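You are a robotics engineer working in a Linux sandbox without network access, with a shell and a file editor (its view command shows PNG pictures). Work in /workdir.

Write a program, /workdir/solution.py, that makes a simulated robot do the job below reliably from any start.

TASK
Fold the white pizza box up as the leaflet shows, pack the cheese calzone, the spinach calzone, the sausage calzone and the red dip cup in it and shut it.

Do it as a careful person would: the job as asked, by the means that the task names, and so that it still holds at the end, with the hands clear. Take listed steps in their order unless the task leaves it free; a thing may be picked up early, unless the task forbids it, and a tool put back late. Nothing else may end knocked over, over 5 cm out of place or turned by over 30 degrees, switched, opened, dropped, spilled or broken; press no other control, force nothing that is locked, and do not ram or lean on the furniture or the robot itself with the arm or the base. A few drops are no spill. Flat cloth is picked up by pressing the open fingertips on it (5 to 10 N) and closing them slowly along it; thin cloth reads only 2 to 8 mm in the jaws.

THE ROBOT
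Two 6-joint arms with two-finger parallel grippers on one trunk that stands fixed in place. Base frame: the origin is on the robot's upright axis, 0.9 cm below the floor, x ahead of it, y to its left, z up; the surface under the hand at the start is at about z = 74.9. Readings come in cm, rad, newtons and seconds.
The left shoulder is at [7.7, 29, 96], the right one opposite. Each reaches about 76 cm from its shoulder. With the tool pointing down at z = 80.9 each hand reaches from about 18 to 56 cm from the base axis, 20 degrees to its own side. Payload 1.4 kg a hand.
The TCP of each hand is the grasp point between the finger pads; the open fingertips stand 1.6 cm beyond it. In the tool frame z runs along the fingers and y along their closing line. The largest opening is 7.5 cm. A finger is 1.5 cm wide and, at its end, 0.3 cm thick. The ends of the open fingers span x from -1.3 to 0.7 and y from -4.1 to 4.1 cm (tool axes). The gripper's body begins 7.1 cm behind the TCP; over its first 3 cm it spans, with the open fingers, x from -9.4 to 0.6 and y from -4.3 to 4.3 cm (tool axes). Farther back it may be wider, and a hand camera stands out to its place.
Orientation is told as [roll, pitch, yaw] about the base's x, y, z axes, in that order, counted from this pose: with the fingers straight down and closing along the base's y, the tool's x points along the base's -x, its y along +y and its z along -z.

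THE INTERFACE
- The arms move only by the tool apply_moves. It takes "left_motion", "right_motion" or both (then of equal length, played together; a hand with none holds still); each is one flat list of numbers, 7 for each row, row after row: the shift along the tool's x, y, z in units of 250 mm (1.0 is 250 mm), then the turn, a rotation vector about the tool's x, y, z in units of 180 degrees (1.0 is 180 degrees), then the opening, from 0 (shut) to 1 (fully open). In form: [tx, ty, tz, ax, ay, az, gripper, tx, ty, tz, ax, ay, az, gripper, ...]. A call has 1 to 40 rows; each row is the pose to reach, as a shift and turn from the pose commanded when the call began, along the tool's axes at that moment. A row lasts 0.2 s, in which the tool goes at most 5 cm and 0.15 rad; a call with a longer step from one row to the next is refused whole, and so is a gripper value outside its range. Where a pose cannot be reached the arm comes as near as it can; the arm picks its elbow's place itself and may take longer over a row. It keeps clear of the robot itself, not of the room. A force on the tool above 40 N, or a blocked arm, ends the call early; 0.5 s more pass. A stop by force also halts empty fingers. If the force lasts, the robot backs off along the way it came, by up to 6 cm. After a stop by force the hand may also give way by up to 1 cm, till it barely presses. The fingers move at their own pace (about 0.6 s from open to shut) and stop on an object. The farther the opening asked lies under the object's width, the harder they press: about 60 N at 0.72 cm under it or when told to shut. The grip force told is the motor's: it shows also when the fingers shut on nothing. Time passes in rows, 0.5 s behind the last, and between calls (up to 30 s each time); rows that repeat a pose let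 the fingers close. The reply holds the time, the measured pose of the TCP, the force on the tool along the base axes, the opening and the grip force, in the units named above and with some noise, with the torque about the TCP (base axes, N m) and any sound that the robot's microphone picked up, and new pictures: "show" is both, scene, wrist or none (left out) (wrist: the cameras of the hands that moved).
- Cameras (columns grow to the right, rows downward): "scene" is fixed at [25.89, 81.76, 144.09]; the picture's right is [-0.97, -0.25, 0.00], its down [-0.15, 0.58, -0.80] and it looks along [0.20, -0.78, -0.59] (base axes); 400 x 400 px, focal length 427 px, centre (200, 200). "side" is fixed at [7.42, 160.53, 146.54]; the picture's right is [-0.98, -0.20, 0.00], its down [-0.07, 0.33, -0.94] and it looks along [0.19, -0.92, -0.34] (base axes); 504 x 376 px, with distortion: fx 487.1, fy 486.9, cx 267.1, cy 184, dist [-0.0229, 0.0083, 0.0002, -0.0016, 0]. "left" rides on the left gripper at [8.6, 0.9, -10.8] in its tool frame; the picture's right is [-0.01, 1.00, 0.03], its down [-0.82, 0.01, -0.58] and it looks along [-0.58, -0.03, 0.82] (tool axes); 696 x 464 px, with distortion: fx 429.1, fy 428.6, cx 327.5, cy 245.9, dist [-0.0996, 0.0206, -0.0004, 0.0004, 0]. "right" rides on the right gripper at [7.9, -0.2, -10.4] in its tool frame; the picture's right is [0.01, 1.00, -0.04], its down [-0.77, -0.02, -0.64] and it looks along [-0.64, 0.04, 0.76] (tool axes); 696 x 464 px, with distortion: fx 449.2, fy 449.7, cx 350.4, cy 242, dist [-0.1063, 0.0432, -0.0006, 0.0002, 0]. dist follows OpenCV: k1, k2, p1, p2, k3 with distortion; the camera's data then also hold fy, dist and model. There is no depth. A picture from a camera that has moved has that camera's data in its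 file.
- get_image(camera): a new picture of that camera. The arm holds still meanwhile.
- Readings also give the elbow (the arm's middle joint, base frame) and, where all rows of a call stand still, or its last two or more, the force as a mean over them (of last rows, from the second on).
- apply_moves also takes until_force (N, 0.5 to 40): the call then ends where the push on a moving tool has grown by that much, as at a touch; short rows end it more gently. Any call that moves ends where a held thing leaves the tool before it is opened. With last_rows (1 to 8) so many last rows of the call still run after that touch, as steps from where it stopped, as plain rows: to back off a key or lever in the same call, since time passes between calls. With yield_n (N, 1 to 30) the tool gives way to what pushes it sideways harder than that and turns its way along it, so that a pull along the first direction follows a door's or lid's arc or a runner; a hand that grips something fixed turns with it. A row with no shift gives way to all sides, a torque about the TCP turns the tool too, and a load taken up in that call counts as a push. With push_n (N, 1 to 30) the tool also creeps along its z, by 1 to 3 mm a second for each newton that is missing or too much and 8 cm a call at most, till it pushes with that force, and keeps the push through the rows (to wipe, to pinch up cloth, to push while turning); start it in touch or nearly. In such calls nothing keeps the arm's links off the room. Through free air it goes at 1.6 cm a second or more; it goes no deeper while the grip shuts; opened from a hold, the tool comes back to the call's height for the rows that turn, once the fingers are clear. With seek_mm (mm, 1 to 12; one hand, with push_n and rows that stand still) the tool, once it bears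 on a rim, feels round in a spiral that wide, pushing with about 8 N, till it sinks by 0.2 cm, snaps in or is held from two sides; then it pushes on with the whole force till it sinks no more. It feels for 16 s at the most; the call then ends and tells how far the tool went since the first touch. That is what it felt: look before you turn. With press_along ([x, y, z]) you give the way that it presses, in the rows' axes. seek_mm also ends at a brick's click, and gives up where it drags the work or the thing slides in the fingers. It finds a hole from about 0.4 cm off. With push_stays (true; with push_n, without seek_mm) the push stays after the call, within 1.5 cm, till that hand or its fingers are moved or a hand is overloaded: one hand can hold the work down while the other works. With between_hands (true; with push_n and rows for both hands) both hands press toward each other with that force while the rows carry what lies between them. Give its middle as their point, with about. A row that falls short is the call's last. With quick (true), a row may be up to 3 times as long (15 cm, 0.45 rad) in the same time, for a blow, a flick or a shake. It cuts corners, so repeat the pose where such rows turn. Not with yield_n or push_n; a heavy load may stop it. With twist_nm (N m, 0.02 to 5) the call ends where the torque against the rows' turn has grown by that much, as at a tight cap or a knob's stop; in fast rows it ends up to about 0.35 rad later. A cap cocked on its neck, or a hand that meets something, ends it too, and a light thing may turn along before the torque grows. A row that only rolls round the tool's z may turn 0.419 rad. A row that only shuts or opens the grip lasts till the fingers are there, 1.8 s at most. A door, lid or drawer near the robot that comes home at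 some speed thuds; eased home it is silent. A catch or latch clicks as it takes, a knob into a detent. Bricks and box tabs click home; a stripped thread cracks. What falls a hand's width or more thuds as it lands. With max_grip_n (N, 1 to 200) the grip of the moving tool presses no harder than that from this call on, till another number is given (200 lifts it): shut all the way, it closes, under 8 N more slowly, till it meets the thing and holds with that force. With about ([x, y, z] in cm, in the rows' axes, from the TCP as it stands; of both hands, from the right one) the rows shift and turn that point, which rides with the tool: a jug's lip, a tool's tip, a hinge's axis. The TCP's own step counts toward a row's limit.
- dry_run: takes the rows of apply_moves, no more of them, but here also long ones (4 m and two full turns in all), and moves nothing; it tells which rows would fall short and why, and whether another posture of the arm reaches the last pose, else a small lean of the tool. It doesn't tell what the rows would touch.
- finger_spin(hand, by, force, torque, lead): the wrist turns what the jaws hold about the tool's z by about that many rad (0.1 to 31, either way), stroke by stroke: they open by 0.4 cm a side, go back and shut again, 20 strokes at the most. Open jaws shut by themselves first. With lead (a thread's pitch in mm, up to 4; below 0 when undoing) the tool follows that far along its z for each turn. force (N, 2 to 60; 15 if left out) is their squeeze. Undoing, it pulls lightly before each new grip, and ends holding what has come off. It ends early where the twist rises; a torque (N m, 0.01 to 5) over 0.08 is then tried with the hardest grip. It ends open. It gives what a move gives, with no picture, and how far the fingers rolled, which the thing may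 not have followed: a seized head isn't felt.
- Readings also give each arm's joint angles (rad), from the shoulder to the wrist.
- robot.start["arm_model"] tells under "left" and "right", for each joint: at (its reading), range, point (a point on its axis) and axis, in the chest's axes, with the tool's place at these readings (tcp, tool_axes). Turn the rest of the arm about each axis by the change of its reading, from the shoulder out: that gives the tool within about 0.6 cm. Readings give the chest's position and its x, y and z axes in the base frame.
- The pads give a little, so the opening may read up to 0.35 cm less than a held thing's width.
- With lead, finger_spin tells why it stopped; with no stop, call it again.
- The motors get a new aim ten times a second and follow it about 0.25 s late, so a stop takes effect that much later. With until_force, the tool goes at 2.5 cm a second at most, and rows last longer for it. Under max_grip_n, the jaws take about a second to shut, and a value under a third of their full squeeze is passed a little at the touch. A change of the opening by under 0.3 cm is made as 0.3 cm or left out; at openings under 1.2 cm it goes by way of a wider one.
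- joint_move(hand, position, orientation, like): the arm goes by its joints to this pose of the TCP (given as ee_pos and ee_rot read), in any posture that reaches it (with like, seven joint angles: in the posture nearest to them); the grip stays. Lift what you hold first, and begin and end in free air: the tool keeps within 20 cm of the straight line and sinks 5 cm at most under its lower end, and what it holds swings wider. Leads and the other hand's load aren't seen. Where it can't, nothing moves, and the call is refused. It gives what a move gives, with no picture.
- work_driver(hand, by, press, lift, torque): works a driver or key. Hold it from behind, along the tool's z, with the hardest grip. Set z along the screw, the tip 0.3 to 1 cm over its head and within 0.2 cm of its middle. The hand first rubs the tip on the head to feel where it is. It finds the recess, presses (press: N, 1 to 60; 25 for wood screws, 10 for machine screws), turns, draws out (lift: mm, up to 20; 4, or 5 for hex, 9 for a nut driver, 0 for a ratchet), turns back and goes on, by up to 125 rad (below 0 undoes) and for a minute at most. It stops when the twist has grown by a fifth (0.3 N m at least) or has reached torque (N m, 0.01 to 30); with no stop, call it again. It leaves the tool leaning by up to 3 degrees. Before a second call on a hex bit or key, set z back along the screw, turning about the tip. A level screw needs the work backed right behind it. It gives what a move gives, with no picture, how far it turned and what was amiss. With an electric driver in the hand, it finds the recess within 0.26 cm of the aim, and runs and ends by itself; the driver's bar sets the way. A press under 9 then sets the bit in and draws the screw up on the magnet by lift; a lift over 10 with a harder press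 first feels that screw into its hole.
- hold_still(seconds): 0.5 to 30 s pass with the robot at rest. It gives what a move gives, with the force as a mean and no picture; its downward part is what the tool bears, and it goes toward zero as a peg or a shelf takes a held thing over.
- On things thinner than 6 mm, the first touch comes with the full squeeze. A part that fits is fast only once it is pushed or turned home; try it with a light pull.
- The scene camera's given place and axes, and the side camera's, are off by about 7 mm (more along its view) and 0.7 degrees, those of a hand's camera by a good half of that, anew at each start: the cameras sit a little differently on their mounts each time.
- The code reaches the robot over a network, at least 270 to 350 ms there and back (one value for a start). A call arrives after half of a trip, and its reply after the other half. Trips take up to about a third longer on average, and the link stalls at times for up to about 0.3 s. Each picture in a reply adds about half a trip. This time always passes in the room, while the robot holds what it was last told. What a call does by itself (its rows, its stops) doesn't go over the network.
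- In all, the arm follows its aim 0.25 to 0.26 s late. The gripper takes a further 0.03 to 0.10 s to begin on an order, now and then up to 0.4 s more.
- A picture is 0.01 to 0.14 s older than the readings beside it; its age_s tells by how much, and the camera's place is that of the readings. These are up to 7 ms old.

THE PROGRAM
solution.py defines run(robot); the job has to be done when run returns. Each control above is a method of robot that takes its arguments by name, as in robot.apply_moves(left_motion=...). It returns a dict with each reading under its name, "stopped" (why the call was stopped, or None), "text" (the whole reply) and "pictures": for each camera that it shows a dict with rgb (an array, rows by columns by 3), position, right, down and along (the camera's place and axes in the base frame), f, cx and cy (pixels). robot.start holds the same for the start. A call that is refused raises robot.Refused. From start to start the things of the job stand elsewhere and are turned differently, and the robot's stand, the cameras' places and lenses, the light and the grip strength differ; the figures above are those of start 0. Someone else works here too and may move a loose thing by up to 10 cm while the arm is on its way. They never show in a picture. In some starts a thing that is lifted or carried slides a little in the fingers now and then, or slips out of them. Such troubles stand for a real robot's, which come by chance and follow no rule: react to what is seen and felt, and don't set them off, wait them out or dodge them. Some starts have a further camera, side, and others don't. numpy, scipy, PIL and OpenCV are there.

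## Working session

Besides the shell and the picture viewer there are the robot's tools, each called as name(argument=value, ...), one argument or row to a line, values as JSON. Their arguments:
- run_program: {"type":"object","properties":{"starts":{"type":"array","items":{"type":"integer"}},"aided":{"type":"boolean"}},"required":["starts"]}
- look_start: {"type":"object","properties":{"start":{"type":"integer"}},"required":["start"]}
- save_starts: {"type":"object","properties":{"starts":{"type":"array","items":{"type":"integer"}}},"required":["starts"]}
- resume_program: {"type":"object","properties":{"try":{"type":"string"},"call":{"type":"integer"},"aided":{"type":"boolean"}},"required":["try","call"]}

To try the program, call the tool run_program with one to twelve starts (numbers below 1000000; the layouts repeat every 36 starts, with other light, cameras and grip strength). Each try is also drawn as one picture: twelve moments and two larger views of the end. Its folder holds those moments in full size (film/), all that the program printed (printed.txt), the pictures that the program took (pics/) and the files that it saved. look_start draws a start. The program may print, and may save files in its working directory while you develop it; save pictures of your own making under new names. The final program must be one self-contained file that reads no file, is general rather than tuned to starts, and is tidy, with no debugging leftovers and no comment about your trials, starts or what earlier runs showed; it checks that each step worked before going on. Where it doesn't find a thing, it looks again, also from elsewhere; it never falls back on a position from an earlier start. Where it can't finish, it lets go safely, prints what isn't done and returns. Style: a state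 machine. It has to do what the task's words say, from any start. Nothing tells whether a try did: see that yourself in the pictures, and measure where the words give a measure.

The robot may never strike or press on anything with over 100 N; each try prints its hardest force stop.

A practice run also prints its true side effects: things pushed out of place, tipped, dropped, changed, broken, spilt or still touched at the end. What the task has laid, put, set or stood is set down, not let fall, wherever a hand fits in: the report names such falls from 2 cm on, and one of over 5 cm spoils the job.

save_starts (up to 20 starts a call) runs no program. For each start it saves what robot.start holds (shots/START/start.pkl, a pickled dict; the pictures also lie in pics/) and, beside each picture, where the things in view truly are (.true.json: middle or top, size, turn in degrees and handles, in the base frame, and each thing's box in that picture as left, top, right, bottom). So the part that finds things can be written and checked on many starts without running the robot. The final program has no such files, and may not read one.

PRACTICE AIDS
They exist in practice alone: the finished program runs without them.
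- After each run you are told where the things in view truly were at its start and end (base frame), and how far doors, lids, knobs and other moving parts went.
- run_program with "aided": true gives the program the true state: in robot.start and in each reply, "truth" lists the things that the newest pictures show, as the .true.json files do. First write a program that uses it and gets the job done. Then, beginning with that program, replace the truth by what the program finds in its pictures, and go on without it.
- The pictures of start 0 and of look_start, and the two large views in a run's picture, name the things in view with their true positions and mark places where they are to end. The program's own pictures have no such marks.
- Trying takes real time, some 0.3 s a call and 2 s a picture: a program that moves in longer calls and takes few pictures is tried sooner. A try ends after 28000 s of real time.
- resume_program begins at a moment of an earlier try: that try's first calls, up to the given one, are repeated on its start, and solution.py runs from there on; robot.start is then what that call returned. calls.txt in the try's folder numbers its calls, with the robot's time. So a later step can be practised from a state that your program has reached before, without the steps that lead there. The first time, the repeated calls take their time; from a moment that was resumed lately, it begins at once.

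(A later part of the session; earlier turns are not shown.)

```bash
cd /workdir && cat dev/arm.py dev/cell.py
```

```text
class Fault(Exception):
    """A step did not go as planned."""


class Arm:
    """Moves one arm. Poses are true ones; the motors' friction and the reading's error are allowed for."""

    DEAD = np.array([0.0055, 0.0055, 0.0035, 0.018, 0.017, 0.013])
    SAG = np.array([0, 0.004, 0.0025, 0.001, 0, 0])
    STIFF = np.array([80.0, 80, 80, 15, 10, 10])

    def __init__(self, cell, name):
        self.cell, self.name = cell, name
        self.chain = Chain(name, cell.robot.start["arm_model"][name])
        self.err = Errors(self.chain)
        self.offset = np.eye(4)
        self.trim = np.zeros((2, 6))
        self.update(cell.robot.start)
        self.grip = self.width / 7.5
        self.restart()

    def restart(self):
        self.cmd, self.goal = self.read.copy(), self.q.copy()
        self.way, self.load = np.zeros(6), np.zeros(6)

    def resume(self):
        """A stop cancels the commands of both arms; one that was pressing takes its push up again."""
        before, self.cmd = self.cmd, self.read.copy()
        if self.load.any():
            self.send([between(self.cmd, before, 0.5), before])

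    def accept(self):
        """Takes the place where the arm has got to as its goal."""
        self.goal = self.q.copy()

    def update(self, reply):
        if self.name + "_ee_pos" in reply:
            self.read = pose_of(reply[self.name + "_ee_pos"], reply[self.name + "_ee_rot"])
            self.q = self.chain.ik(self.read)[0]
            self.width = reply[self.name + "_grip_width"]
            self.squeeze = reply[self.name + "_gripper_force"]
            self.force = np.array(reply[self.name + "_contact_force"])

    @property
    def other(self):
        return self.cell.arms["left" if self.name == "right" else "right"]

    def pose(self):
        return self.err.true(self.read) @ self.offset

    def reading(self, T):
        """What is read when the tool truly stands at T."""
        return self.err.read(T @ inv(self.offset))

    def spheres(self):
        return arm_spheres(self.chain, self.chain.ik(self.pose())[0], self.width)

    def aims(self, Q, push=(0, 0, 0), spot=TIP):
        """Poses to command for these joint angles, so that the tool's spot pushes with that force."""
        out, before = [], self.load
        for k, q in enumerate(Q):
            way = np.clip(self.way + (q - self.goal) / 0.003, -1, 1)
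            full = np.r_[push, cross(self.chain.fk(q)[:3, :3] @ spot, push)]
            load = before + (full - before) * min(1, (k + 1) / min(len(Q), 3))
            # Under a hard push the motors take up their friction slowly, or the force read jumps.
            n = int(np.abs(way - self.way)[:3].max() / 0.6) + 1 if np.linalg.norm(push) > 10 else 1
            for t in np.arange(1, n + 1) / n:
                p, w, f = (a + t * (b - a) for a, b in ((self.goal, q), (self.way, way), (self.load, load)))
                J = self.chain.jacobian(p)
                friction = w * (self.DEAD + 0.00055 * np.abs(J[2])) + ((1 - w) * self.trim[0] + (1 + w) * self.trim[1]) / 2
                out.append(self.chain.fk(p + friction - self.SAG + J.T @ f / 100 / self.STIFF))
            self.goal, self.way, self.load = q, way, load
        return out

    def join(self, aims):
        """Fills in aims where a step would be too long for one row."""
        out = []
        for A, B in zip([self.cmd] + aims, aims):
            d, a = apart(A, B)
            n = int(max(d / 4.8, a / 0.145)) + 1
            out += [between(A, B, (i + 1) / n) for i in range(n)]
        return out

    def send(self, aims, width=None, hold=1, loose=False, **options):
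        """Plays the aims. The opening goes to width (cm), or through a list of widths."""
        aims = self.join(aims + [aims[-1] if aims else self.cmd] * hold)
        grips = np.atleast_1d(self.grip if width is None else np.divide(width, 7.5))
        grips = np.interp(np.arange(len(aims)), np.linspace(0, max(len(aims) - hold - 1, 1), len(grips)), grips)
        show = options.pop("show", "none")
        for k in range(0, len(aims), 40):
            rows = []
            for T, self.grip in zip(aims[k:k + 40], grips[k:]):
                D = inv(self.cmd) @ T
                rows += [*(D[:3, 3] / 25), *(rotvec(D[:3, :3]) / np.pi), self.grip]
            reply = self.cell.call("apply_moves", **{self.name + "_motion": [float(v) for v in rows]},
                                   show=show if k + 40 >= len(aims) else "none", **options)
            self.cmd = T
            if reply["stopped"]:
                self.other.resume()
            if "held thing left" in (reply["stopped"] or "") and loose:
                self.cmd = self.read.copy()
                done = int(reply["stopped"].split("row ")[1].split()[0])
                rest = aims[min(k + done, len(aims) - 1):]
                return self.send(rest, grips[min(k + done, len(aims) - 1):] * 7.5, 0, loose, show=show, **options)
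            if reply["stopped"] or "out of reach" in reply["text"]:
                self.restart()
                raise Fault(f"{self.name} arm: " + (reply["stopped"] or reply["text"].split("out of reach")[1][:150]))
        return reply

    def line(self, poses, step=1.5, turn=0.1, push=(0, 0, 0), spot=TIP, **options):
        """Straight lines through the poses."""
        path, A = [], self.chain.fk(self.goal)
        for T in np.reshape(poses, (-1, 4, 4)):
            B = self.reading(T)
            d, a = apart(A, B)
            n = int(max(d / step, a / turn) - 1e-6) + 1
            path += [between(A, B, (i + 1) / n) for i in range(n)]
            A = B
        Q, room = self.chain.ik(np.array(path))
        if room.min() < 0.0:
            raise Fault(f"{self.name} arm: the way is out of its range {Q[room.argmin()].round(2)}")
        return self.send(self.aims(Q, push, spot), **options)

    def jaws(self, width, rows=3, **options):
        return self.send([], width, rows, **options)

    def adapt(self, rate):
        """Learns each joint's friction, in the way that it last went, from how far it stayed short."""
        short = np.clip(self.goal - self.q, -0.02, 0.02) * (np.abs(self.way) > 0.9)
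        self.trim[(self.way > 0).astype(int), range(6)] += rate * short

    def settle(self, within=0.15, tries=3):
        """In free air, takes out what the arm has stayed short of its goal."""
        for _ in range(tries):
            d, a = apart(self.read, self.chain.fk(self.goal))
            if d < within and a < 0.015:
                break
            self.adapt(0.9)
            short = self.goal - self.q
            self.way = np.where(np.abs(short) > 0.003, np.sign(short), self.way)
            self.send(self.aims([self.goal]))

    def go(self, T, width=None, **options):
        """Goes to a pose through free air."""
        end, room = self.chain.ik(self.reading(T))
        if room < 0:
            raise Fault(f"{self.name} arm: the pose is out of its range {end.round(2)}")
        gap = self.cell.gauge(self, max(self.width, width or 0))
        self.trim *= 0.5
        Q = [q for a, b in self.route(self.goal, end, gap) for q in self.steps(a, b, 3.4, 0.115)]
        return self.send(self.aims(Q), width, **options)

    def steps(self, a, b, step, turn):
        T = self.chain.fk(np.linspace(a, b, 5))
        d, w = np.max([apart(A, B) for A, B in zip(T, T[1:])], 0) * 4
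        return np.linspace(a, b, int(max(d / step, w / turn)) + 2)[1:]

    def route(self, start, end, gap):
        """Legs in joint space that keep clear of everything; the ends may lie closer than the rest."""
        ends = [(self.chain.fk(q), min(gap(q) - 0.3, 2.5)) for q in (start, end)]

        def clear(a, b):
            Q = self.steps(a, b, 1.5, 0.08)
            P = self.chain.fk(Q)[:, :3, 3]
            need = np.min([g + 0.2 * np.linalg.norm(P - T[:3, 3], axis=1) for T, g in ends], 0)
            return (gap(Q) > np.minimum(need, 2.5)).all()

        def raised(q, T):
            ways = [T @ shift(0, 0, -back) for back in (0, 4)]
            Q, room = self.chain.ik(np.array([shift(0, 0, up) @ A for up in (5, 10) for A in ways]))
            return [p for p in Q[room > 0.05] if clear(q, p)]

        if clear(start, end):
            return [(start, end)]
        trees = [[[q]] + [[q, p] for p in raised(q, T)] for q, (T, _) in zip((start, end), ends)]
        for a in trees[0]:
            for b in trees[1]:
                if clear(a[-1], b[-1]):
                    return list(zip(a + b[::-1], (a + b[::-1])[1:]))
        rng = np.random.default_rng(0)
        for k in range(1500):
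            target = np.clip(start + (end - start) * rng.random() + rng.normal(0, 0.6, 6),
                             self.chain.low + 0.1, self.chain.high - 0.1)
            joined = []
            for tree in trees[::1 if k % 2 else -1]:
                near = min(tree, key=lambda p: np.linalg.norm(p[-1] - target))
                if not joined:
                    target = near[-1] + (target - near[-1]) * min(1, 0.7 / np.linalg.norm(target - near[-1]))
                if self.chain.ik(self.chain.fk(target))[1] < 0.05 or not clear(near[-1], target):
                    break
                tree.append(near + [target])
                joined.append(tree)
            if len(joined) == 2:
                nodes, legs = trees[0][-1] + trees[1][-1][-2::-1], []
                while len(nodes) > 1:
                    far = next(j for j in range(len(nodes) - 1, 0, -1) if j == 1 or clear(nodes[0], nodes[j]))
                    legs.append((nodes[0], nodes[far]))
                    nodes = nodes[far:]
                return legs
        raise Fault(f"{self.name} arm: no free way")
import itertools


class Cell:
    """The robot and what it knows of the things before it."""

    def __init__(self, robot):
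        self.robot = robot
        self.arms = {name: Arm(self, name) for name in SIDE}
        self.box = Belief({"scene": Errors(), **{name: arm.err for name, arm in self.arms.items()}})
        self.things = {}
        self.take(robot.start)

    @property
    def B(self):
        return self.box.B

    @property
    def ang(self):
        return self.box.angles

    @property
    def table(self):
        return self.B[2, 3] - CARD / 2

    def call(self, control, **arguments):
        return self.take(getattr(self.robot, control)(**arguments))

    def take(self, reply):
        for arm in self.arms.values():
            arm.update(reply)
        self.fresh = [self.shot(p, c) for c, p in (reply.get("pictures") or {}).items() if c in self.box.errors]
        return reply

    def shot(self, picture, camera):
        shot = Shot(picture, camera, self.arms[camera].read if camera in SIDE else None)
        self.box.place(shot)
        for name, arm in self.arms.items():
            shot.hide(arm.spheres(), 0.4 if name == camera else 1.0)
        shot.hide_block(*TRUNK[0])
        return shot

    def snap(self, camera):
        self.call("get_image", camera=camera)
        return self.fresh[0]

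    def study(self, shots=None):
        """Learns from the pictures that agree with the box as it is known; tells whether all did."""
        good = True
        for shot in self.fresh if shots is None else shots:
            fit = self.box.fit(shot)
            if fit and fit["evidence"] > 12 and fit["share"] > 0.6:
                self.box.learn(shot, fit)
            elif fit and fit["share"] <= 0.6:
                good = False
            self.noted(shot, fit)
        return good

    def noted(self, shot, fit):
        pass

    def find_box(self, around, span, turn, others=()):
        """Searches the scene picture for the box; the other pictures help to choose."""
        shot, trials = self.snap("scene"), []
        for T in search_box(shot, around, self.ang, span, turn):
            trial = copy.deepcopy(self.box)
            trial.B, evidence = T, 0
            trial.loosen(2, 3)
            for s in (shot, *others):
                fit = trial.fit(s)
                if fit:
                    trial.learn(s, fit)
                    evidence += fit["evidence"]
            trials.append((evidence, T))
        evidence, T = max(trials, key=lambda t: t[0])
        if evidence < 50:
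            raise Fault("the box is not in sight")
        self.box.B = T
        self.box.loosen(2, 3)
        self.study([shot, *others])

    def measure(self, name, low, high, shots=None):
        """Finds the angle of a crease between these bounds."""
        shots = [s for s in shots or self.fresh if s.camera in SIDE]
        self.box.doubt[name] = 5.0

        def evidence(a):
            return sum(fit["evidence"] for fit in (self.box.fit(s, {**self.ang, name: a}) for s in shots) if fit)

        self.ang[name] = max(np.linspace(low, high, int((high - low) / 7) + 2), key=evidence)
        self.study(shots)
        return self.ang[name]

    def fixed(self):
        return TRUNK + list(self.things.values())

    def gauge(self, arm, width):
        """A function that tells how far the arm, at given joint angles, stays from everything."""
        blocks = Blocks(self.fixed() + list(box_blocks(self.B, self.ang).values()))
        other = arm.other.spheres()[BULK]

        def gap(q):
            S = arm_spheres(arm.chain, q, width)
            own = np.linalg.norm(S[..., -17:-16, :3] - S[..., -15:-3, :3], axis=-1) - S[..., -15:-3, 3] - 2
            return np.min([blocks.gap(S), (S[..., 2] - S[..., 3]).min(-1) - self.table,
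                           gap_between(S[..., BULK, :], other) - 0.5, own.min(-1)], 0)

        return gap

    def park(self, arm, **options):
        s = SIDE[arm.name]
        arm.go(pose_of([27, 44 * s, 97], [0, -0.15, 0.5 * s]), 7.5, **options)
```

```bash
cd /workdir && cat dev/see.py dev/things.py
```

```text
from scipy.optimize import least_squares

NAMES = list(PANELS)


def _pieces():
    """Short pieces of the blank's edges: panel number, sample points and outward normal."""
    out = []
    for k, outline in [(k, PANELS[n][3]) for k, n in enumerate(NAMES)] + [(0, slot[::-1]) for slot in SLOTS]:
        for a, b in zip(outline, np.roll(outline, -1, 0)):
            length = np.linalg.norm(b - a)
            if length > 1.2:
                t = np.r_[b - a, 0] / length
                along = np.linspace(0.3, length - 0.3, 7 * int(length / 3.8 + 1)).reshape(-1, 7, 1)
                out += [(k, np.r_[a, 0] + t * s, cross(t, Z)) for s in along]
    return [np.array(v) for v in zip(*out)]


def _is_cut(k, point):
    """Whether this point of a panel's outline lies on a cut edge rather than on a crease."""
    creases = [n for n, p in PANELS.items() if p[0] and NAMES[k] in (n, p[0])]
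    return all(abs(apply(inv(crease(n)), point)[0]) > 0.01 for n in creases)


OWNER, EDGE, OUTWARD = _pieces()
CUT = np.array([_is_cut(k, piece[3]) for k, piece in zip(OWNER, EDGE)])


def panel_poses(angles):
    return np.array(list(unfold(angles).values()))


def first_hit(U, eye, rays):
    """Number of the panel that each ray meets first (or -1), and after how many of its lengths."""
    best, which = np.full(len(rays), np.inf), np.full(len(rays), -1)
    for k, T in enumerate(U):
        e, d = apply(inv(T), eye), rays @ T[:3, :3]
        t = (np.sign(e[2]) * CARD / 2 - e[2]) / (d[:, 2] + 1e-12)
        near = np.nonzero((t > 0) & (t < best))[0]
        near = near[within(PANELS[NAMES[k]][3], e + t[near, None] * d[near])]
        best[near], which[near] = t[near], k
    return which, best


class Outline:
    """The edges of the box that a camera should see from the pose C (box frame)."""

    def __init__(self, shot, C, angles):
        U, eye = panel_poses(angles), C[:3, 3]
        facing = np.sign(np.einsum("ki,ki->k", eye - U[:, :3, 3], U[:, :3, 2]))
        faces = U[:, :3, 2] * facing[:, None]
        local = EDGE + (facing[OWNER] * CARD / 2)[:, None, None] * Z
        R = U[OWNER, :3, :3]
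        P = np.einsum("kij,knj->kni", R, local) + U[OWNER, None, :3, 3]
        uv = shot.project(P, C)
        run = uv[:, -1] - uv[:, 0]
        length = np.linalg.norm(run, axis=1) + 1e-9
        normal = run[:, ::-1] * (1, -1) / length[:, None]
        outward, sight = np.einsum("kij,kj->ki", R, OUTWARD), P[:, 3] - eye
        normal *= np.sign(((shot.project(P[:, 3] + 0.1 * outward, C) - uv[:, 3]) * normal).sum(1))[:, None]
        distance = np.linalg.norm(sight, axis=1)
        # A cut edge that faces the camera shows its flutes as a dark band, this many pixels off the face's edge.
        band = ((shot.project(P[:, 3] - faces[OWNER] * CARD / 2, C) - uv[:, 3]) * normal).sum(1)
        band *= CUT & ((outward * sight).sum(1) < 0) & (np.abs(band) > 0.7) & (P[:, 3, 2] > 1)
        probes = np.clip(uv[:, ::3] + np.multiply.outer((-2.5, 2.5), normal)[:, :, None], -50, shot.size + 50)
        (own, behind), depth = (v.reshape(2, -1, 3) for v in first_hit(U, eye, shot.rays(probes, C)))
        faced = (own == OWNER[:, None]).all(1)
        alike = ((behind >= 0) & (np.einsum("kni,ki->kn", faces[behind], faces[OWNER]) > 0.97)).any(1)
        bare = (depth > (P[:, ::3] - eye) @ C[:3, 2] - 0.5).all((0, 2))
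        keep = (((faced & ~alike) | (bare & (band != 0))) & (length > 5)
                & (shot.inside(uv, 4) & (sample(shot.hidden, uv) < 0.5)).all(1))
        self.owner, self.local, self.points, self.cut = OWNER[keep], local[keep, 3], P[keep], CUT[keep]
        self.uv, self.normal, self.band, self.faced = uv[keep], normal[keep], band[keep], faced[keep]
        self.bright = ((behind < 0).all(1) & (faces[OWNER, 2] > 0.85))[keep]
        self.noise = np.hypot(0.5, np.where(self.bright, 0.05, 0.14) * shot.K[0, 0] / distance[keep])

    def responses(self, shot, reach):
        """The step in brightness and the depth of a dark band across each piece, from -reach to reach pixels."""
        s = np.arange(-reach - 8, reach + 9)
        S = (self.uv[:, :, None] + self.normal[:, None, None] * s[:, None]).reshape(-1, len(s), 2)
        v = sample(shot.light, S).reshape(-1, 7, len(s))
        shown = (shot.inside(S) & (sample(shot.hidden, S) < 0.5)).reshape(v.shape)[..., 8:-8]

        def at(offset):
            return np.take_along_axis(v, np.arange(8, len(s) - 8) + np.reshape(offset, (-1, 1, 1)), 2)

        d = np.sort((at(-2) + at(-1) - at(1) - at(2)) * shown / 2, 1)
        falling, rising = d[:, 1:4].mean(1), -d[:, 3:6].mean(1)
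        wide = np.minimum(np.abs(self.band) + 2, 8).astype(int)
        dark = np.sort((np.minimum(at(-wide), at(wide)) - at(0)) * shown, 1)[:, :5].mean(1)
        return np.where(self.bright[:, None], falling, np.maximum(falling, rising)), dark

    def candidates(self, shot, reach):
        """For each piece, the offsets of the edges found near it and their odds against chance."""
        found = []
        for step, dark, bright, band, faced in zip(*self.responses(shot, reach), self.bright, self.band, self.faced):
            kinds = [(step, 0, *((0.14, 400) if bright else (0.08, 25 if band else 80)))] * int(faced)
            kinds += [(dark, band, np.clip(0.12 * abs(band), 0.08, 0.25), 600)] * int(band != 0)
            offsets, odds = [], []
            for d, off, full, best in kinds:
                k = 1 + np.nonzero((d[1:-1] > np.maximum(d[:-2], 0.02)) & (d[1:-1] >= d[2:]))[0]
                offsets.append(k - reach - off + 0.5 * (d[k - 1] - d[k + 1]) / (d[k - 1] - 2 * d[k] + d[k + 1]))
                odds.append(best * np.minimum(d[k] / full, 1) ** 2)
            found.append((np.concatenate(offsets), np.concatenate(odds)))
        return found


def match(J, noise, candidates, mean, P, beam=40):
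    """Picks at most one candidate for each piece so that all agree. Gives estimate, covariance, evidence, picks."""
    x, P, score, picks = mean[None], P[None], np.zeros(1), np.zeros((1, len(J)), bool)
    for k in sorted(range(len(J)), key=lambda k: (-candidates[k][1].max(initial=0), k * 0.618 % 1)):
        offset, odds = candidates[k]
        gain = P @ J[k]
        var = gain @ J[k] + noise[k] ** 2
        miss = offset - (x @ J[k])[:, None]
        gains = np.log(odds) - (miss ** 2 / var[:, None] + np.log(2 * np.pi * var)[:, None]) / 2
        table = score[:, None] + np.c_[gains, np.where((gains.max(1, initial=0) > 0) & (var < 2 * noise[k] ** 2), -99, 0)]
        h, c = np.unravel_index(np.argsort(-table, None)[:beam], table.shape)
        used = c < len(offset)
        K = gain[h] * (used / var[h])[:, None]
        x = x[h] + K * np.c_[miss, np.zeros(len(x))][h, c, None]
        P, score, picks = P[h] - K[:, :, None] * gain[h, None], table[h, c], picks[h]
        picks[:, k] = used
    return x[0], P[0], score[0], picks[0]


def nudged(T, twist):
    return frame(rot(twist[3:6]) @ T[:3, :3], T[:3, 3] + twist[:3])


def fit_box(shot, B, carrier, angles, doubt, S):
    """Fits the box to a picture: a small move of the camera's carrier (covariance S) and changes of the angles."""
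    mount, free = inv(carrier) @ shot.T, [n for n in NAMES if doubt[n] > 0]
    prior = np.diag(np.r_[np.zeros(6), [doubt[n] ** 2 for n in free]])
    prior[:6, :6] = S
    small = np.r_[[1e-2] * 3, [1e-4] * 3, [1e-2] * len(free)]

    def state(x):
        return inv(B) @ nudged(carrier, x) @ mount, {**angles, **{n: angles[n] + d for n, d in zip(free, x[6:])}}

    x, P = np.zeros(len(prior)), prior
    for _ in range(3):
        seen = Outline(shot, *state(x))
        if len(seen.uv) < 2:
            return None

        def offsets(x):
            C, a = state(x)
            T = panel_poses(a)[seen.owner]
            return (shot.project(np.einsum("kij,kj->ki", T[:, :3, :3], seen.local) + T[:, :3, 3], C) * seen.normal).sum(1)

        J = (np.array([offsets(x + d) for d in np.diag(small)]) - offsets(x)).T / small
        reach = int(np.clip(3 * np.sqrt(np.einsum("ki,ij,kj->k", J, P + 0.1 * prior, J).max()) + 5, 8, 130))
        candidates = seen.candidates(shot, reach)
        step, P, evidence, picks = match(J, seen.noise, candidates, -x, prior)
        x = x + step
        if np.abs(J @ step).max() < 2:
            break
    due = np.where(seen.bright | (np.abs(seen.band) > 1), 2.0, 0.7)
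    each = [(np.log(odds / (2.5 * noise)) - ((offsets - at) / noise) ** 2 / 2).max(initial=-least)
            for (offsets, odds), at, noise, least in zip(candidates, J @ step, seen.noise, due)]
    support = dict(zip(NAMES, np.bincount(seen.owner, each * seen.cut, len(NAMES))))
    return dict(move=x[:6], cov=P[:6, :6], angles=state(x)[1], doubt=dict(zip(free, np.sqrt(np.diag(P)[6:]))),
                evidence=evidence - due @ ~picks, share=(due @ picks + 4) / (due.sum() + 4), support=support, seen=seen, picks=picks)


class Errors:
    """How a true pose differs from the one read: linear in weights that the filter learns."""

    WAVES = np.random.default_rng(1).normal(size=(12, 12)) * np.r_[[1 / 22] * 3, [0.6] * 9]

    def __init__(self, chain=None):
        self.chain = chain
        self.weights = np.zeros(21 + 12 * len(self.WAVES) if chain else 6)

    def basis(self, T):
        if not self.chain:
            return np.diag([0.8] * 3 + [0.011] * 3)
        J, R, none = self.chain.jacobian(self.chain.ik(T)[0]), T[:3, :3], np.zeros((3, 3))
        phase = self.WAVES @ np.r_[T[:3, 3], R.ravel()]
        waves = np.r_[np.cos(phase), np.sin(phase)] / np.sqrt(len(phase))
        return np.hstack([np.r_[0 * J[:3], J[3:]] * 0.04, J * 0.008, np.r_[R, none] * 0.3, np.r_[np.eye(3), none] * 0.4,
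                          np.r_[none, R] * 0.01, np.kron(waves, np.diag([0.25] * 3 + [0.007] * 3))])

    def true(self, T):
        return nudged(T, self.basis(T) @ self.weights)

    def read(self, T):
        return nudged(T, -self.basis(nudged(T, -self.basis(T) @ self.weights)) @ self.weights)


class Belief:
    """The box's place and crease angles, and the errors of the arms and the scene camera (a Kalman filter)."""

    SLACK = np.diag([0.07] * 3 + [0.003] * 3) ** 2

    def __init__(self, errors):
        self.errors = errors
        ends = np.cumsum([4] + [len(e.weights) for e in errors.values()])
        self.part = {n: slice(a, b) for n, a, b in zip(errors, ends, ends[1:])}
        self.P = np.eye(ends[-1])
        self.B = shift(0, 0, 74.3)
        self.angles, self.doubt = dict.fromkeys(NAMES, 0.0), dict.fromkeys(NAMES, 0.0)

    def loosen(self, cm, degrees):
        self.P[[0, 1, 3], [0, 1, 3]] += np.square([cm, cm, degrees * DEG])

    def link(self, camera, read):
        """How the state moves the camera's carrier against the box."""
        H = np.zeros((6, len(self.P)))
        H[:3, :3], H[:, 3] = -np.eye(3), -np.r_[cross(Z, read[:3, 3] - self.B[:3, 3]), Z]
        H[:, self.part[camera]] = self.errors[camera].basis(read)
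        return H, H @ self.P @ H.T + self.SLACK * (0.01 if camera == "scene" else 1)

    def fit(self, shot, angles=None):
        S = self.link(shot.camera, shot.read)[1]
        return fit_box(shot, self.B, self.place(shot), angles or self.angles, self.doubt, S)

    def place(self, shot):
        """Gives the picture its true pose, as far as that is known, and returns that of its carrier."""
        carrier = self.errors[shot.camera].true(shot.read)
        shot.T = carrier @ shot.mount
        return carrier

    def learn(self, shot, fit):
        H, S = self.link(shot.camera, shot.read)
        K = np.linalg.solve(S, H @ self.P).T
        self.correct(K @ fit["move"], K @ (S - fit["cov"]) @ K.T)
        self.angles.update(fit["angles"])
        self.doubt.update({n: max(d, 1.5) for n, d in fit["doubt"].items()})
        self.place(shot)

    def correct(self, change, gain):
        self.P -= (gain + gain.T) / 2
        self.B = frame(rz(change[3]) @ self.B[:3, :3], self.B[:3, 3] + change[:3])
        for name, e in self.errors.items():
            e.weights = e.weights + change[self.part[name]]


def search_box(shot, B, angles, span, turn):
    """The box's most likely poses within span (cm) and turn (degrees) of B, by its edges in a distant picture."""
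    gx, gy = (cv2.Sobel(shot.light, cv2.CV_32F, *d) / 8 * (shot.hidden < 0.5) for d in ((1, 0), (0, 1)))
    size, way = np.minimum(np.hypot(gx, gy) / 0.05, 1), np.arctan2(-gy, -gx)
    maps = [size * (np.cos(way - k * np.pi / 8) > 0.94) for k in range(16)]
    cm = shot.K[0, 0] / np.linalg.norm(shot.T[:3, 3] - B[:3, 3])
    maps = np.array([cv2.GaussianBlur(cv2.dilate(m, np.ones((int(1.2 * cm) + 1,) * 2)), (0, 0), 0.4 * cm) for m in maps])
    maps = np.concatenate([maps - maps.mean(0), 0.6 * (np.maximum(maps, np.roll(maps, 8, 0)) - 2 * maps.mean(0))])
    maps[:, [0, -1]] = maps[:, :, [0, -1]] = 0
    grid = np.arange(-span, span + 0.1, 1.25)
    moves = np.array([(x, y, 0) for x in grid for y in grid])
    bare = copy.copy(shot)
    bare.hidden, bare.inside = 0 * shot.hidden, lambda uv, margin: True
    found = []
    for a in np.arange(-turn, turn + 0.1, 3):
        T = B @ frame(rz(a * DEG))
        seen = Outline(bare, inv(T) @ shot.T, angles)
        uv = shot.project(apply(T, seen.points[:, ::3]) + moves[:, None, None])
        run = (uv[:, :, 2] - uv[:, :, 0]) @ (1, 1j)
        normal = run * (seen.normal @ (1, 1j)) / ((seen.uv[:, -1] - seen.uv[:, 0]) @ (1, 1j))
        u, v = np.moveaxis(np.clip(np.rint(uv[:, :, 1]), 0, shot.size - 1).astype(int), -1, 0)
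        score = maps[np.rint(np.angle(normal) * 8 / np.pi).astype(int) % 16 + 16 * ~seen.bright, v, u] @ seen.faced
        found.append((score.max(), shift(*moves[score.argmax()]) @ T))
    peaks = [f for k, f in enumerate(found) if f[0] == max(g[0] for g in found[max(k - 2, 0):k + 3])]
    return [T for _, T in sorted(peaks, key=lambda f: -f[0])[:4]]


def find_tip(shot, grey, place):
    """Pixel of a dark fingertip that is expected at this place of the tool frame, or None."""
    near, ahead = shot.pixels(apply(inv(shot.mount), [place, place + (0.4, 0, 0.6)]))
    d = unit(ahead - near)
    n = np.array([-d[1], d[0]])
    a, b = np.meshgrid(np.arange(-60, 40, 0.5), np.arange(-45, 45, 0.5), indexing="ij")
    g = sample(grey, near + a[..., None] * d + b[..., None] * n)
    dark, bright = np.percentile(g[:10], 12), np.percentile(g[-60:], 30)
    if bright < dark + 50:
        return None
    mask = cv2.morphologyEx((g < (dark + bright) / 2).astype(np.uint8), cv2.MORPH_OPEN, np.ones((5, 5), np.uint8))
    labels = cv2.connectedComponents(mask)[1]
    if not labels[0].any():
        return None
    mask = labels == np.bincount(labels[0][labels[0] > 0]).argmax()
    top = np.nonzero(mask.any(1))[0].max()
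    if not 8 < top < 190 or mask[top - 8].sum() > 34:
        return None
    return near + (a[top, 0] + 0.25) * d + b[top - 4][mask[top - 4]].mean() * n


def tool_offset(shots):
    """Where the open fingers stand against where the camera's data put them, from several pictures, or None."""
    shot, grey = shots[0], np.max([s.grey for s in shots], 0)
    tips = np.array([(0.7, 3.85, 1.35), (0.7, -3.85, 1.35)])
    found = [find_tip(shot, grey, p) for p in tips]
    if found[0] is None or found[1] is None:
        return None
    fit = least_squares(lambda x: (shot.pixels(apply(inv(shot.mount), tips + x)) - found).ravel(), np.zeros(3))
    return shift(*fit.x) if np.abs(fit.fun).max() < 3.5 else None
def _arc(a, b, y, z, end):
    t = np.linspace(0, end, 17)
    return np.c_[a * np.cos(t), y + b * np.sin(t), z + 0 * t]


# For each kind: points that span its coloured part, and the mix of log colours that is 1 on it and 0 on the table.
LOOKS = {"calzone": (np.r_[_arc(5.4, 5.3, -2.6, 0.3, np.pi), _arc(3.6, 2.6, -1.8, 1.8, np.pi)], (1.5, 3.5, -5.0)),
         "cup": (_arc(2.35, 2.35, 0, 2.6, 2 * np.pi), (2.2, -2.2, 0.0))}
SIZE = {"calzone": np.array([5.4, 2.65, 2.1]), "cup": np.array([2.8, 2.8, 2.6])}
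WANTED = {"calzone": 3, "cup": 1}


class Map:
    """A picture laid out on a level, in squares of 0.3 cm, as far as it shows that level."""

    STEP, LOW = 0.3, np.array([6.0, -66.0])
    GRID = np.stack(np.meshgrid(np.arange(6, 96, STEP), np.arange(-66, 78, STEP)), -1)

    def __init__(self, shot, level, blocks):
        shot = copy.copy(shot)
        shot.hidden = shot.hidden.copy()
        for block in blocks:
            shot.hide_block(*block)
        self.eye = shot.T[:3, 3] - (0, 0, level)
        uv = shot.project(np.dstack([self.GRID, np.full(self.GRID.shape[:2], level)]))
        steep = np.linalg.norm(self.GRID - self.eye[:2], axis=-1) < 2.0 * self.eye[2]
        self.shown = (shot.inside(uv) & (sample(shot.hidden, uv) < 0.01) & steep).astype(np.float32)
        self.colour = np.log(sample(cv2.GaussianBlur(shot.rgb, (0, 0), 0.8), uv) + np.float32(15))

    def at(self, image, P):
        return sample(image, ((P - self.LOW) / self.STEP).reshape(-1, *P.shape[-2:])).reshape(P.shape[:-1])

    def silhouette(self, points):
        """Points round the outline that a solid shows on the level, and their outward normals."""
        flat = self.eye[:2] + (points - self.eye)[:, :2] * (self.eye[2] / (self.eye[2] - points[:, 2:]))
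        hull = cv2.convexHull(flat.astype(np.float32))[:, 0] @ (1, 1j)
        hull = np.r_[hull, hull[0]]
        run = np.r_[0, np.cumsum(np.abs(np.diff(hull)))]
        rim = np.interp(np.linspace(0, run[-1], 40, endpoint=False), run, hull)
        normal = np.exp(1j * np.angle((np.roll(rim, 1) - np.roll(rim, -1)) * 1j))
        return np.c_[rim.real, rim.imag], np.c_[normal.real, normal.imag]

    def tint(self, kind):
        v = self.colour @ np.float32(LOOKS[kind][1])
        plain = np.median(v[self.shown > 0]) if self.shown.any() else 0
        v = np.where(self.shown > 0, v - plain, 0)
        around = cv2.medianBlur(np.clip(v[::3, ::3] * 60 + 128, 0, 255).astype(np.uint8), 29) / np.float32(60) - 128 / 60
        v = v - cv2.resize(around, v.shape[::-1])
        full = np.maximum(0.7 * cv2.dilate(cv2.blur(v, (3, 3)), np.ones((7, 7))), 0.8)
        return np.clip(1.3 * v / full - 0.3, 0, 1) * self.shown

    def fit(self, kind, tint, place):
        """The piece of food of this kind that best explains the tinted patch near a place."""
        yaw = 0.0
        for reach, step, turn in ((3.6, 0.6, 15), (0.75, 0.25, 4), (0.3, 0.1, 1.5)):
            moves = np.array(list(itertools.product(np.arange(-reach, reach + 0.01, step), repeat=2)))[:, None]
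            trials = []
            for a in yaw + turn * DEG * np.array([0] if kind == "cup" else range(24) if reach > 1 else range(-3, 4)):
                rim, normal = self.silhouette(apply(frame(rz(a), (*place, 0)), LOOKS[kind][0]))
                shown = self.at(self.shown, rim + moves + 0.4 * normal) * self.at(self.shown, rim + moves - 0.4 * normal)
                step_up = sum(w * self.at(tint, rim + moves + d * normal)
                              for d, w in ((-0.7, 0.4), (-0.15, 0.6), (0.45, -0.5), (0.8, -0.5)))
                score = (step_up * shown).sum(1) / (0.8 * shown.sum(1) + 8)
                k = score.argmax()
                trials.append((score[k], shown[k].mean(), a, place + moves[k, 0]))
            score, shown, yaw, place = max(trials, key=lambda t: t[0])
        far = np.linalg.norm(np.r_[place, 0] - self.eye)
        return Food(kind, place, yaw, 0.008 * far ** 2 / self.eye[2] + 1.5 * (1 - shown), score * (shown > 0.55))

    def food(self):
        found = []
        for kind in LOOKS:
            tint = self.tint(kind)
            full = cv2.GaussianBlur(tint, (0, 0), 1.4 / self.STEP)
            for _ in range(8):
                k = np.unravel_index(full.argmax(), full.shape)
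                if full[k] < 0.45:
                    break
                found.append(self.fit(kind, tint, self.GRID[k]))
                cv2.circle(full, (int(k[1]), int(k[0])), int(4.5 / self.STEP), 0, -1)
        found = sorted((f for f in found if f.score > 0.6), key=lambda f: -f.score)
        return [f for k, f in enumerate(found) if all(f.off(g) > 3.5 for g in found[:k])]

    def lacks(self, food):
        """Whether the picture shows that this piece of food is no longer there."""
        rim, normal = self.silhouette(apply(food.pose(0), LOOKS[food.kind][0]))
        return self.at(self.shown, rim).mean() > 0.9 and self.at(self.tint(food.kind), rim - 1.2 * normal).mean() < 0.35


class Food:
    def __init__(self, kind, place, yaw, doubt, score):
        self.kind, self.place, self.yaw, self.doubt, self.score = kind, place, yaw, doubt, score

    def off(self, other):
        return np.linalg.norm(self.place - other.place)

    def pose(self, level):
        return frame(rz(self.yaw), (*self.place, level))

    def block(self, level):
        return self.pose(level), SIZE[self.kind] * (-1, -1, 0), SIZE[self.kind]


def find_edges(maps, middle):
    """Frames (x inward) on the table's near edge, on its left edge and on the middle of the leaflet's foot."""
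    rise, edge, count = 0, 0, 1
    for m in maps:
        shown = cv2.erode(m.shown, np.ones((7, 7)))
        smooth = cv2.GaussianBlur(m.colour, (0, 0), 1.2)
        g = cv2.Sobel(smooth, cv2.CV_32F, 1, 0) + 1j * cv2.Sobel(smooth, cv2.CV_32F, 0, 1)
        light = g.mean(-1)
        doubled = light ** 2 + 8 * ((g - light[..., None]) ** 2).sum(-1)
        rise = rise + shown * light / (np.abs(light) + 0.5)
        edge = edge + shown * doubled / (np.abs(doubled) + 0.06)
        count = count + shown
    turns, depth, along = np.arange(-36, 36.1, 0.75) * DEG, np.arange(-42, 62, 0.3), np.arange(-66, 66, 0.6)

    def scan(field, order, a):
        """The field's part across lines of this direction, by depth beyond the middle and place along them."""
        P = (middle @ (1, 1j) + np.exp(1j * a) * (depth[:, None] + 1j * along))
        image = np.pad((field / count * np.exp(-1j * order * a)).real[1:-1, 1:-1], 1).astype(np.float32)
        return maps[0].at(image, np.stack([P.real, P.imag], -1))

    def best(scores, angles):
        a, d, s = np.unravel_index(np.argmax(scores), np.shape(scores))
        return frame(rz(angles[a]), (*middle, 0)) @ shift(depth[d], along[s] * (np.shape(scores)[2] > 1), 0)

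    near = best([scan(edge, 2, a).sum(1, keepdims=True) * (depth < -6)[:, None] for a in turns], turns)
    square = np.arctan2(near[1, 0], near[0, 0])
    left = best([scan(edge, 2, square + np.pi / 2).sum(1, keepdims=True) * (depth > 18)[:, None]], [square + np.pi / 2])
    foot = best([cv2.blur(scan(rise, 1, a), (70, 1)) * (depth > 10)[:, None] for a in turns], turns)
    return near, left @ frame(rz(np.pi)), foot
```

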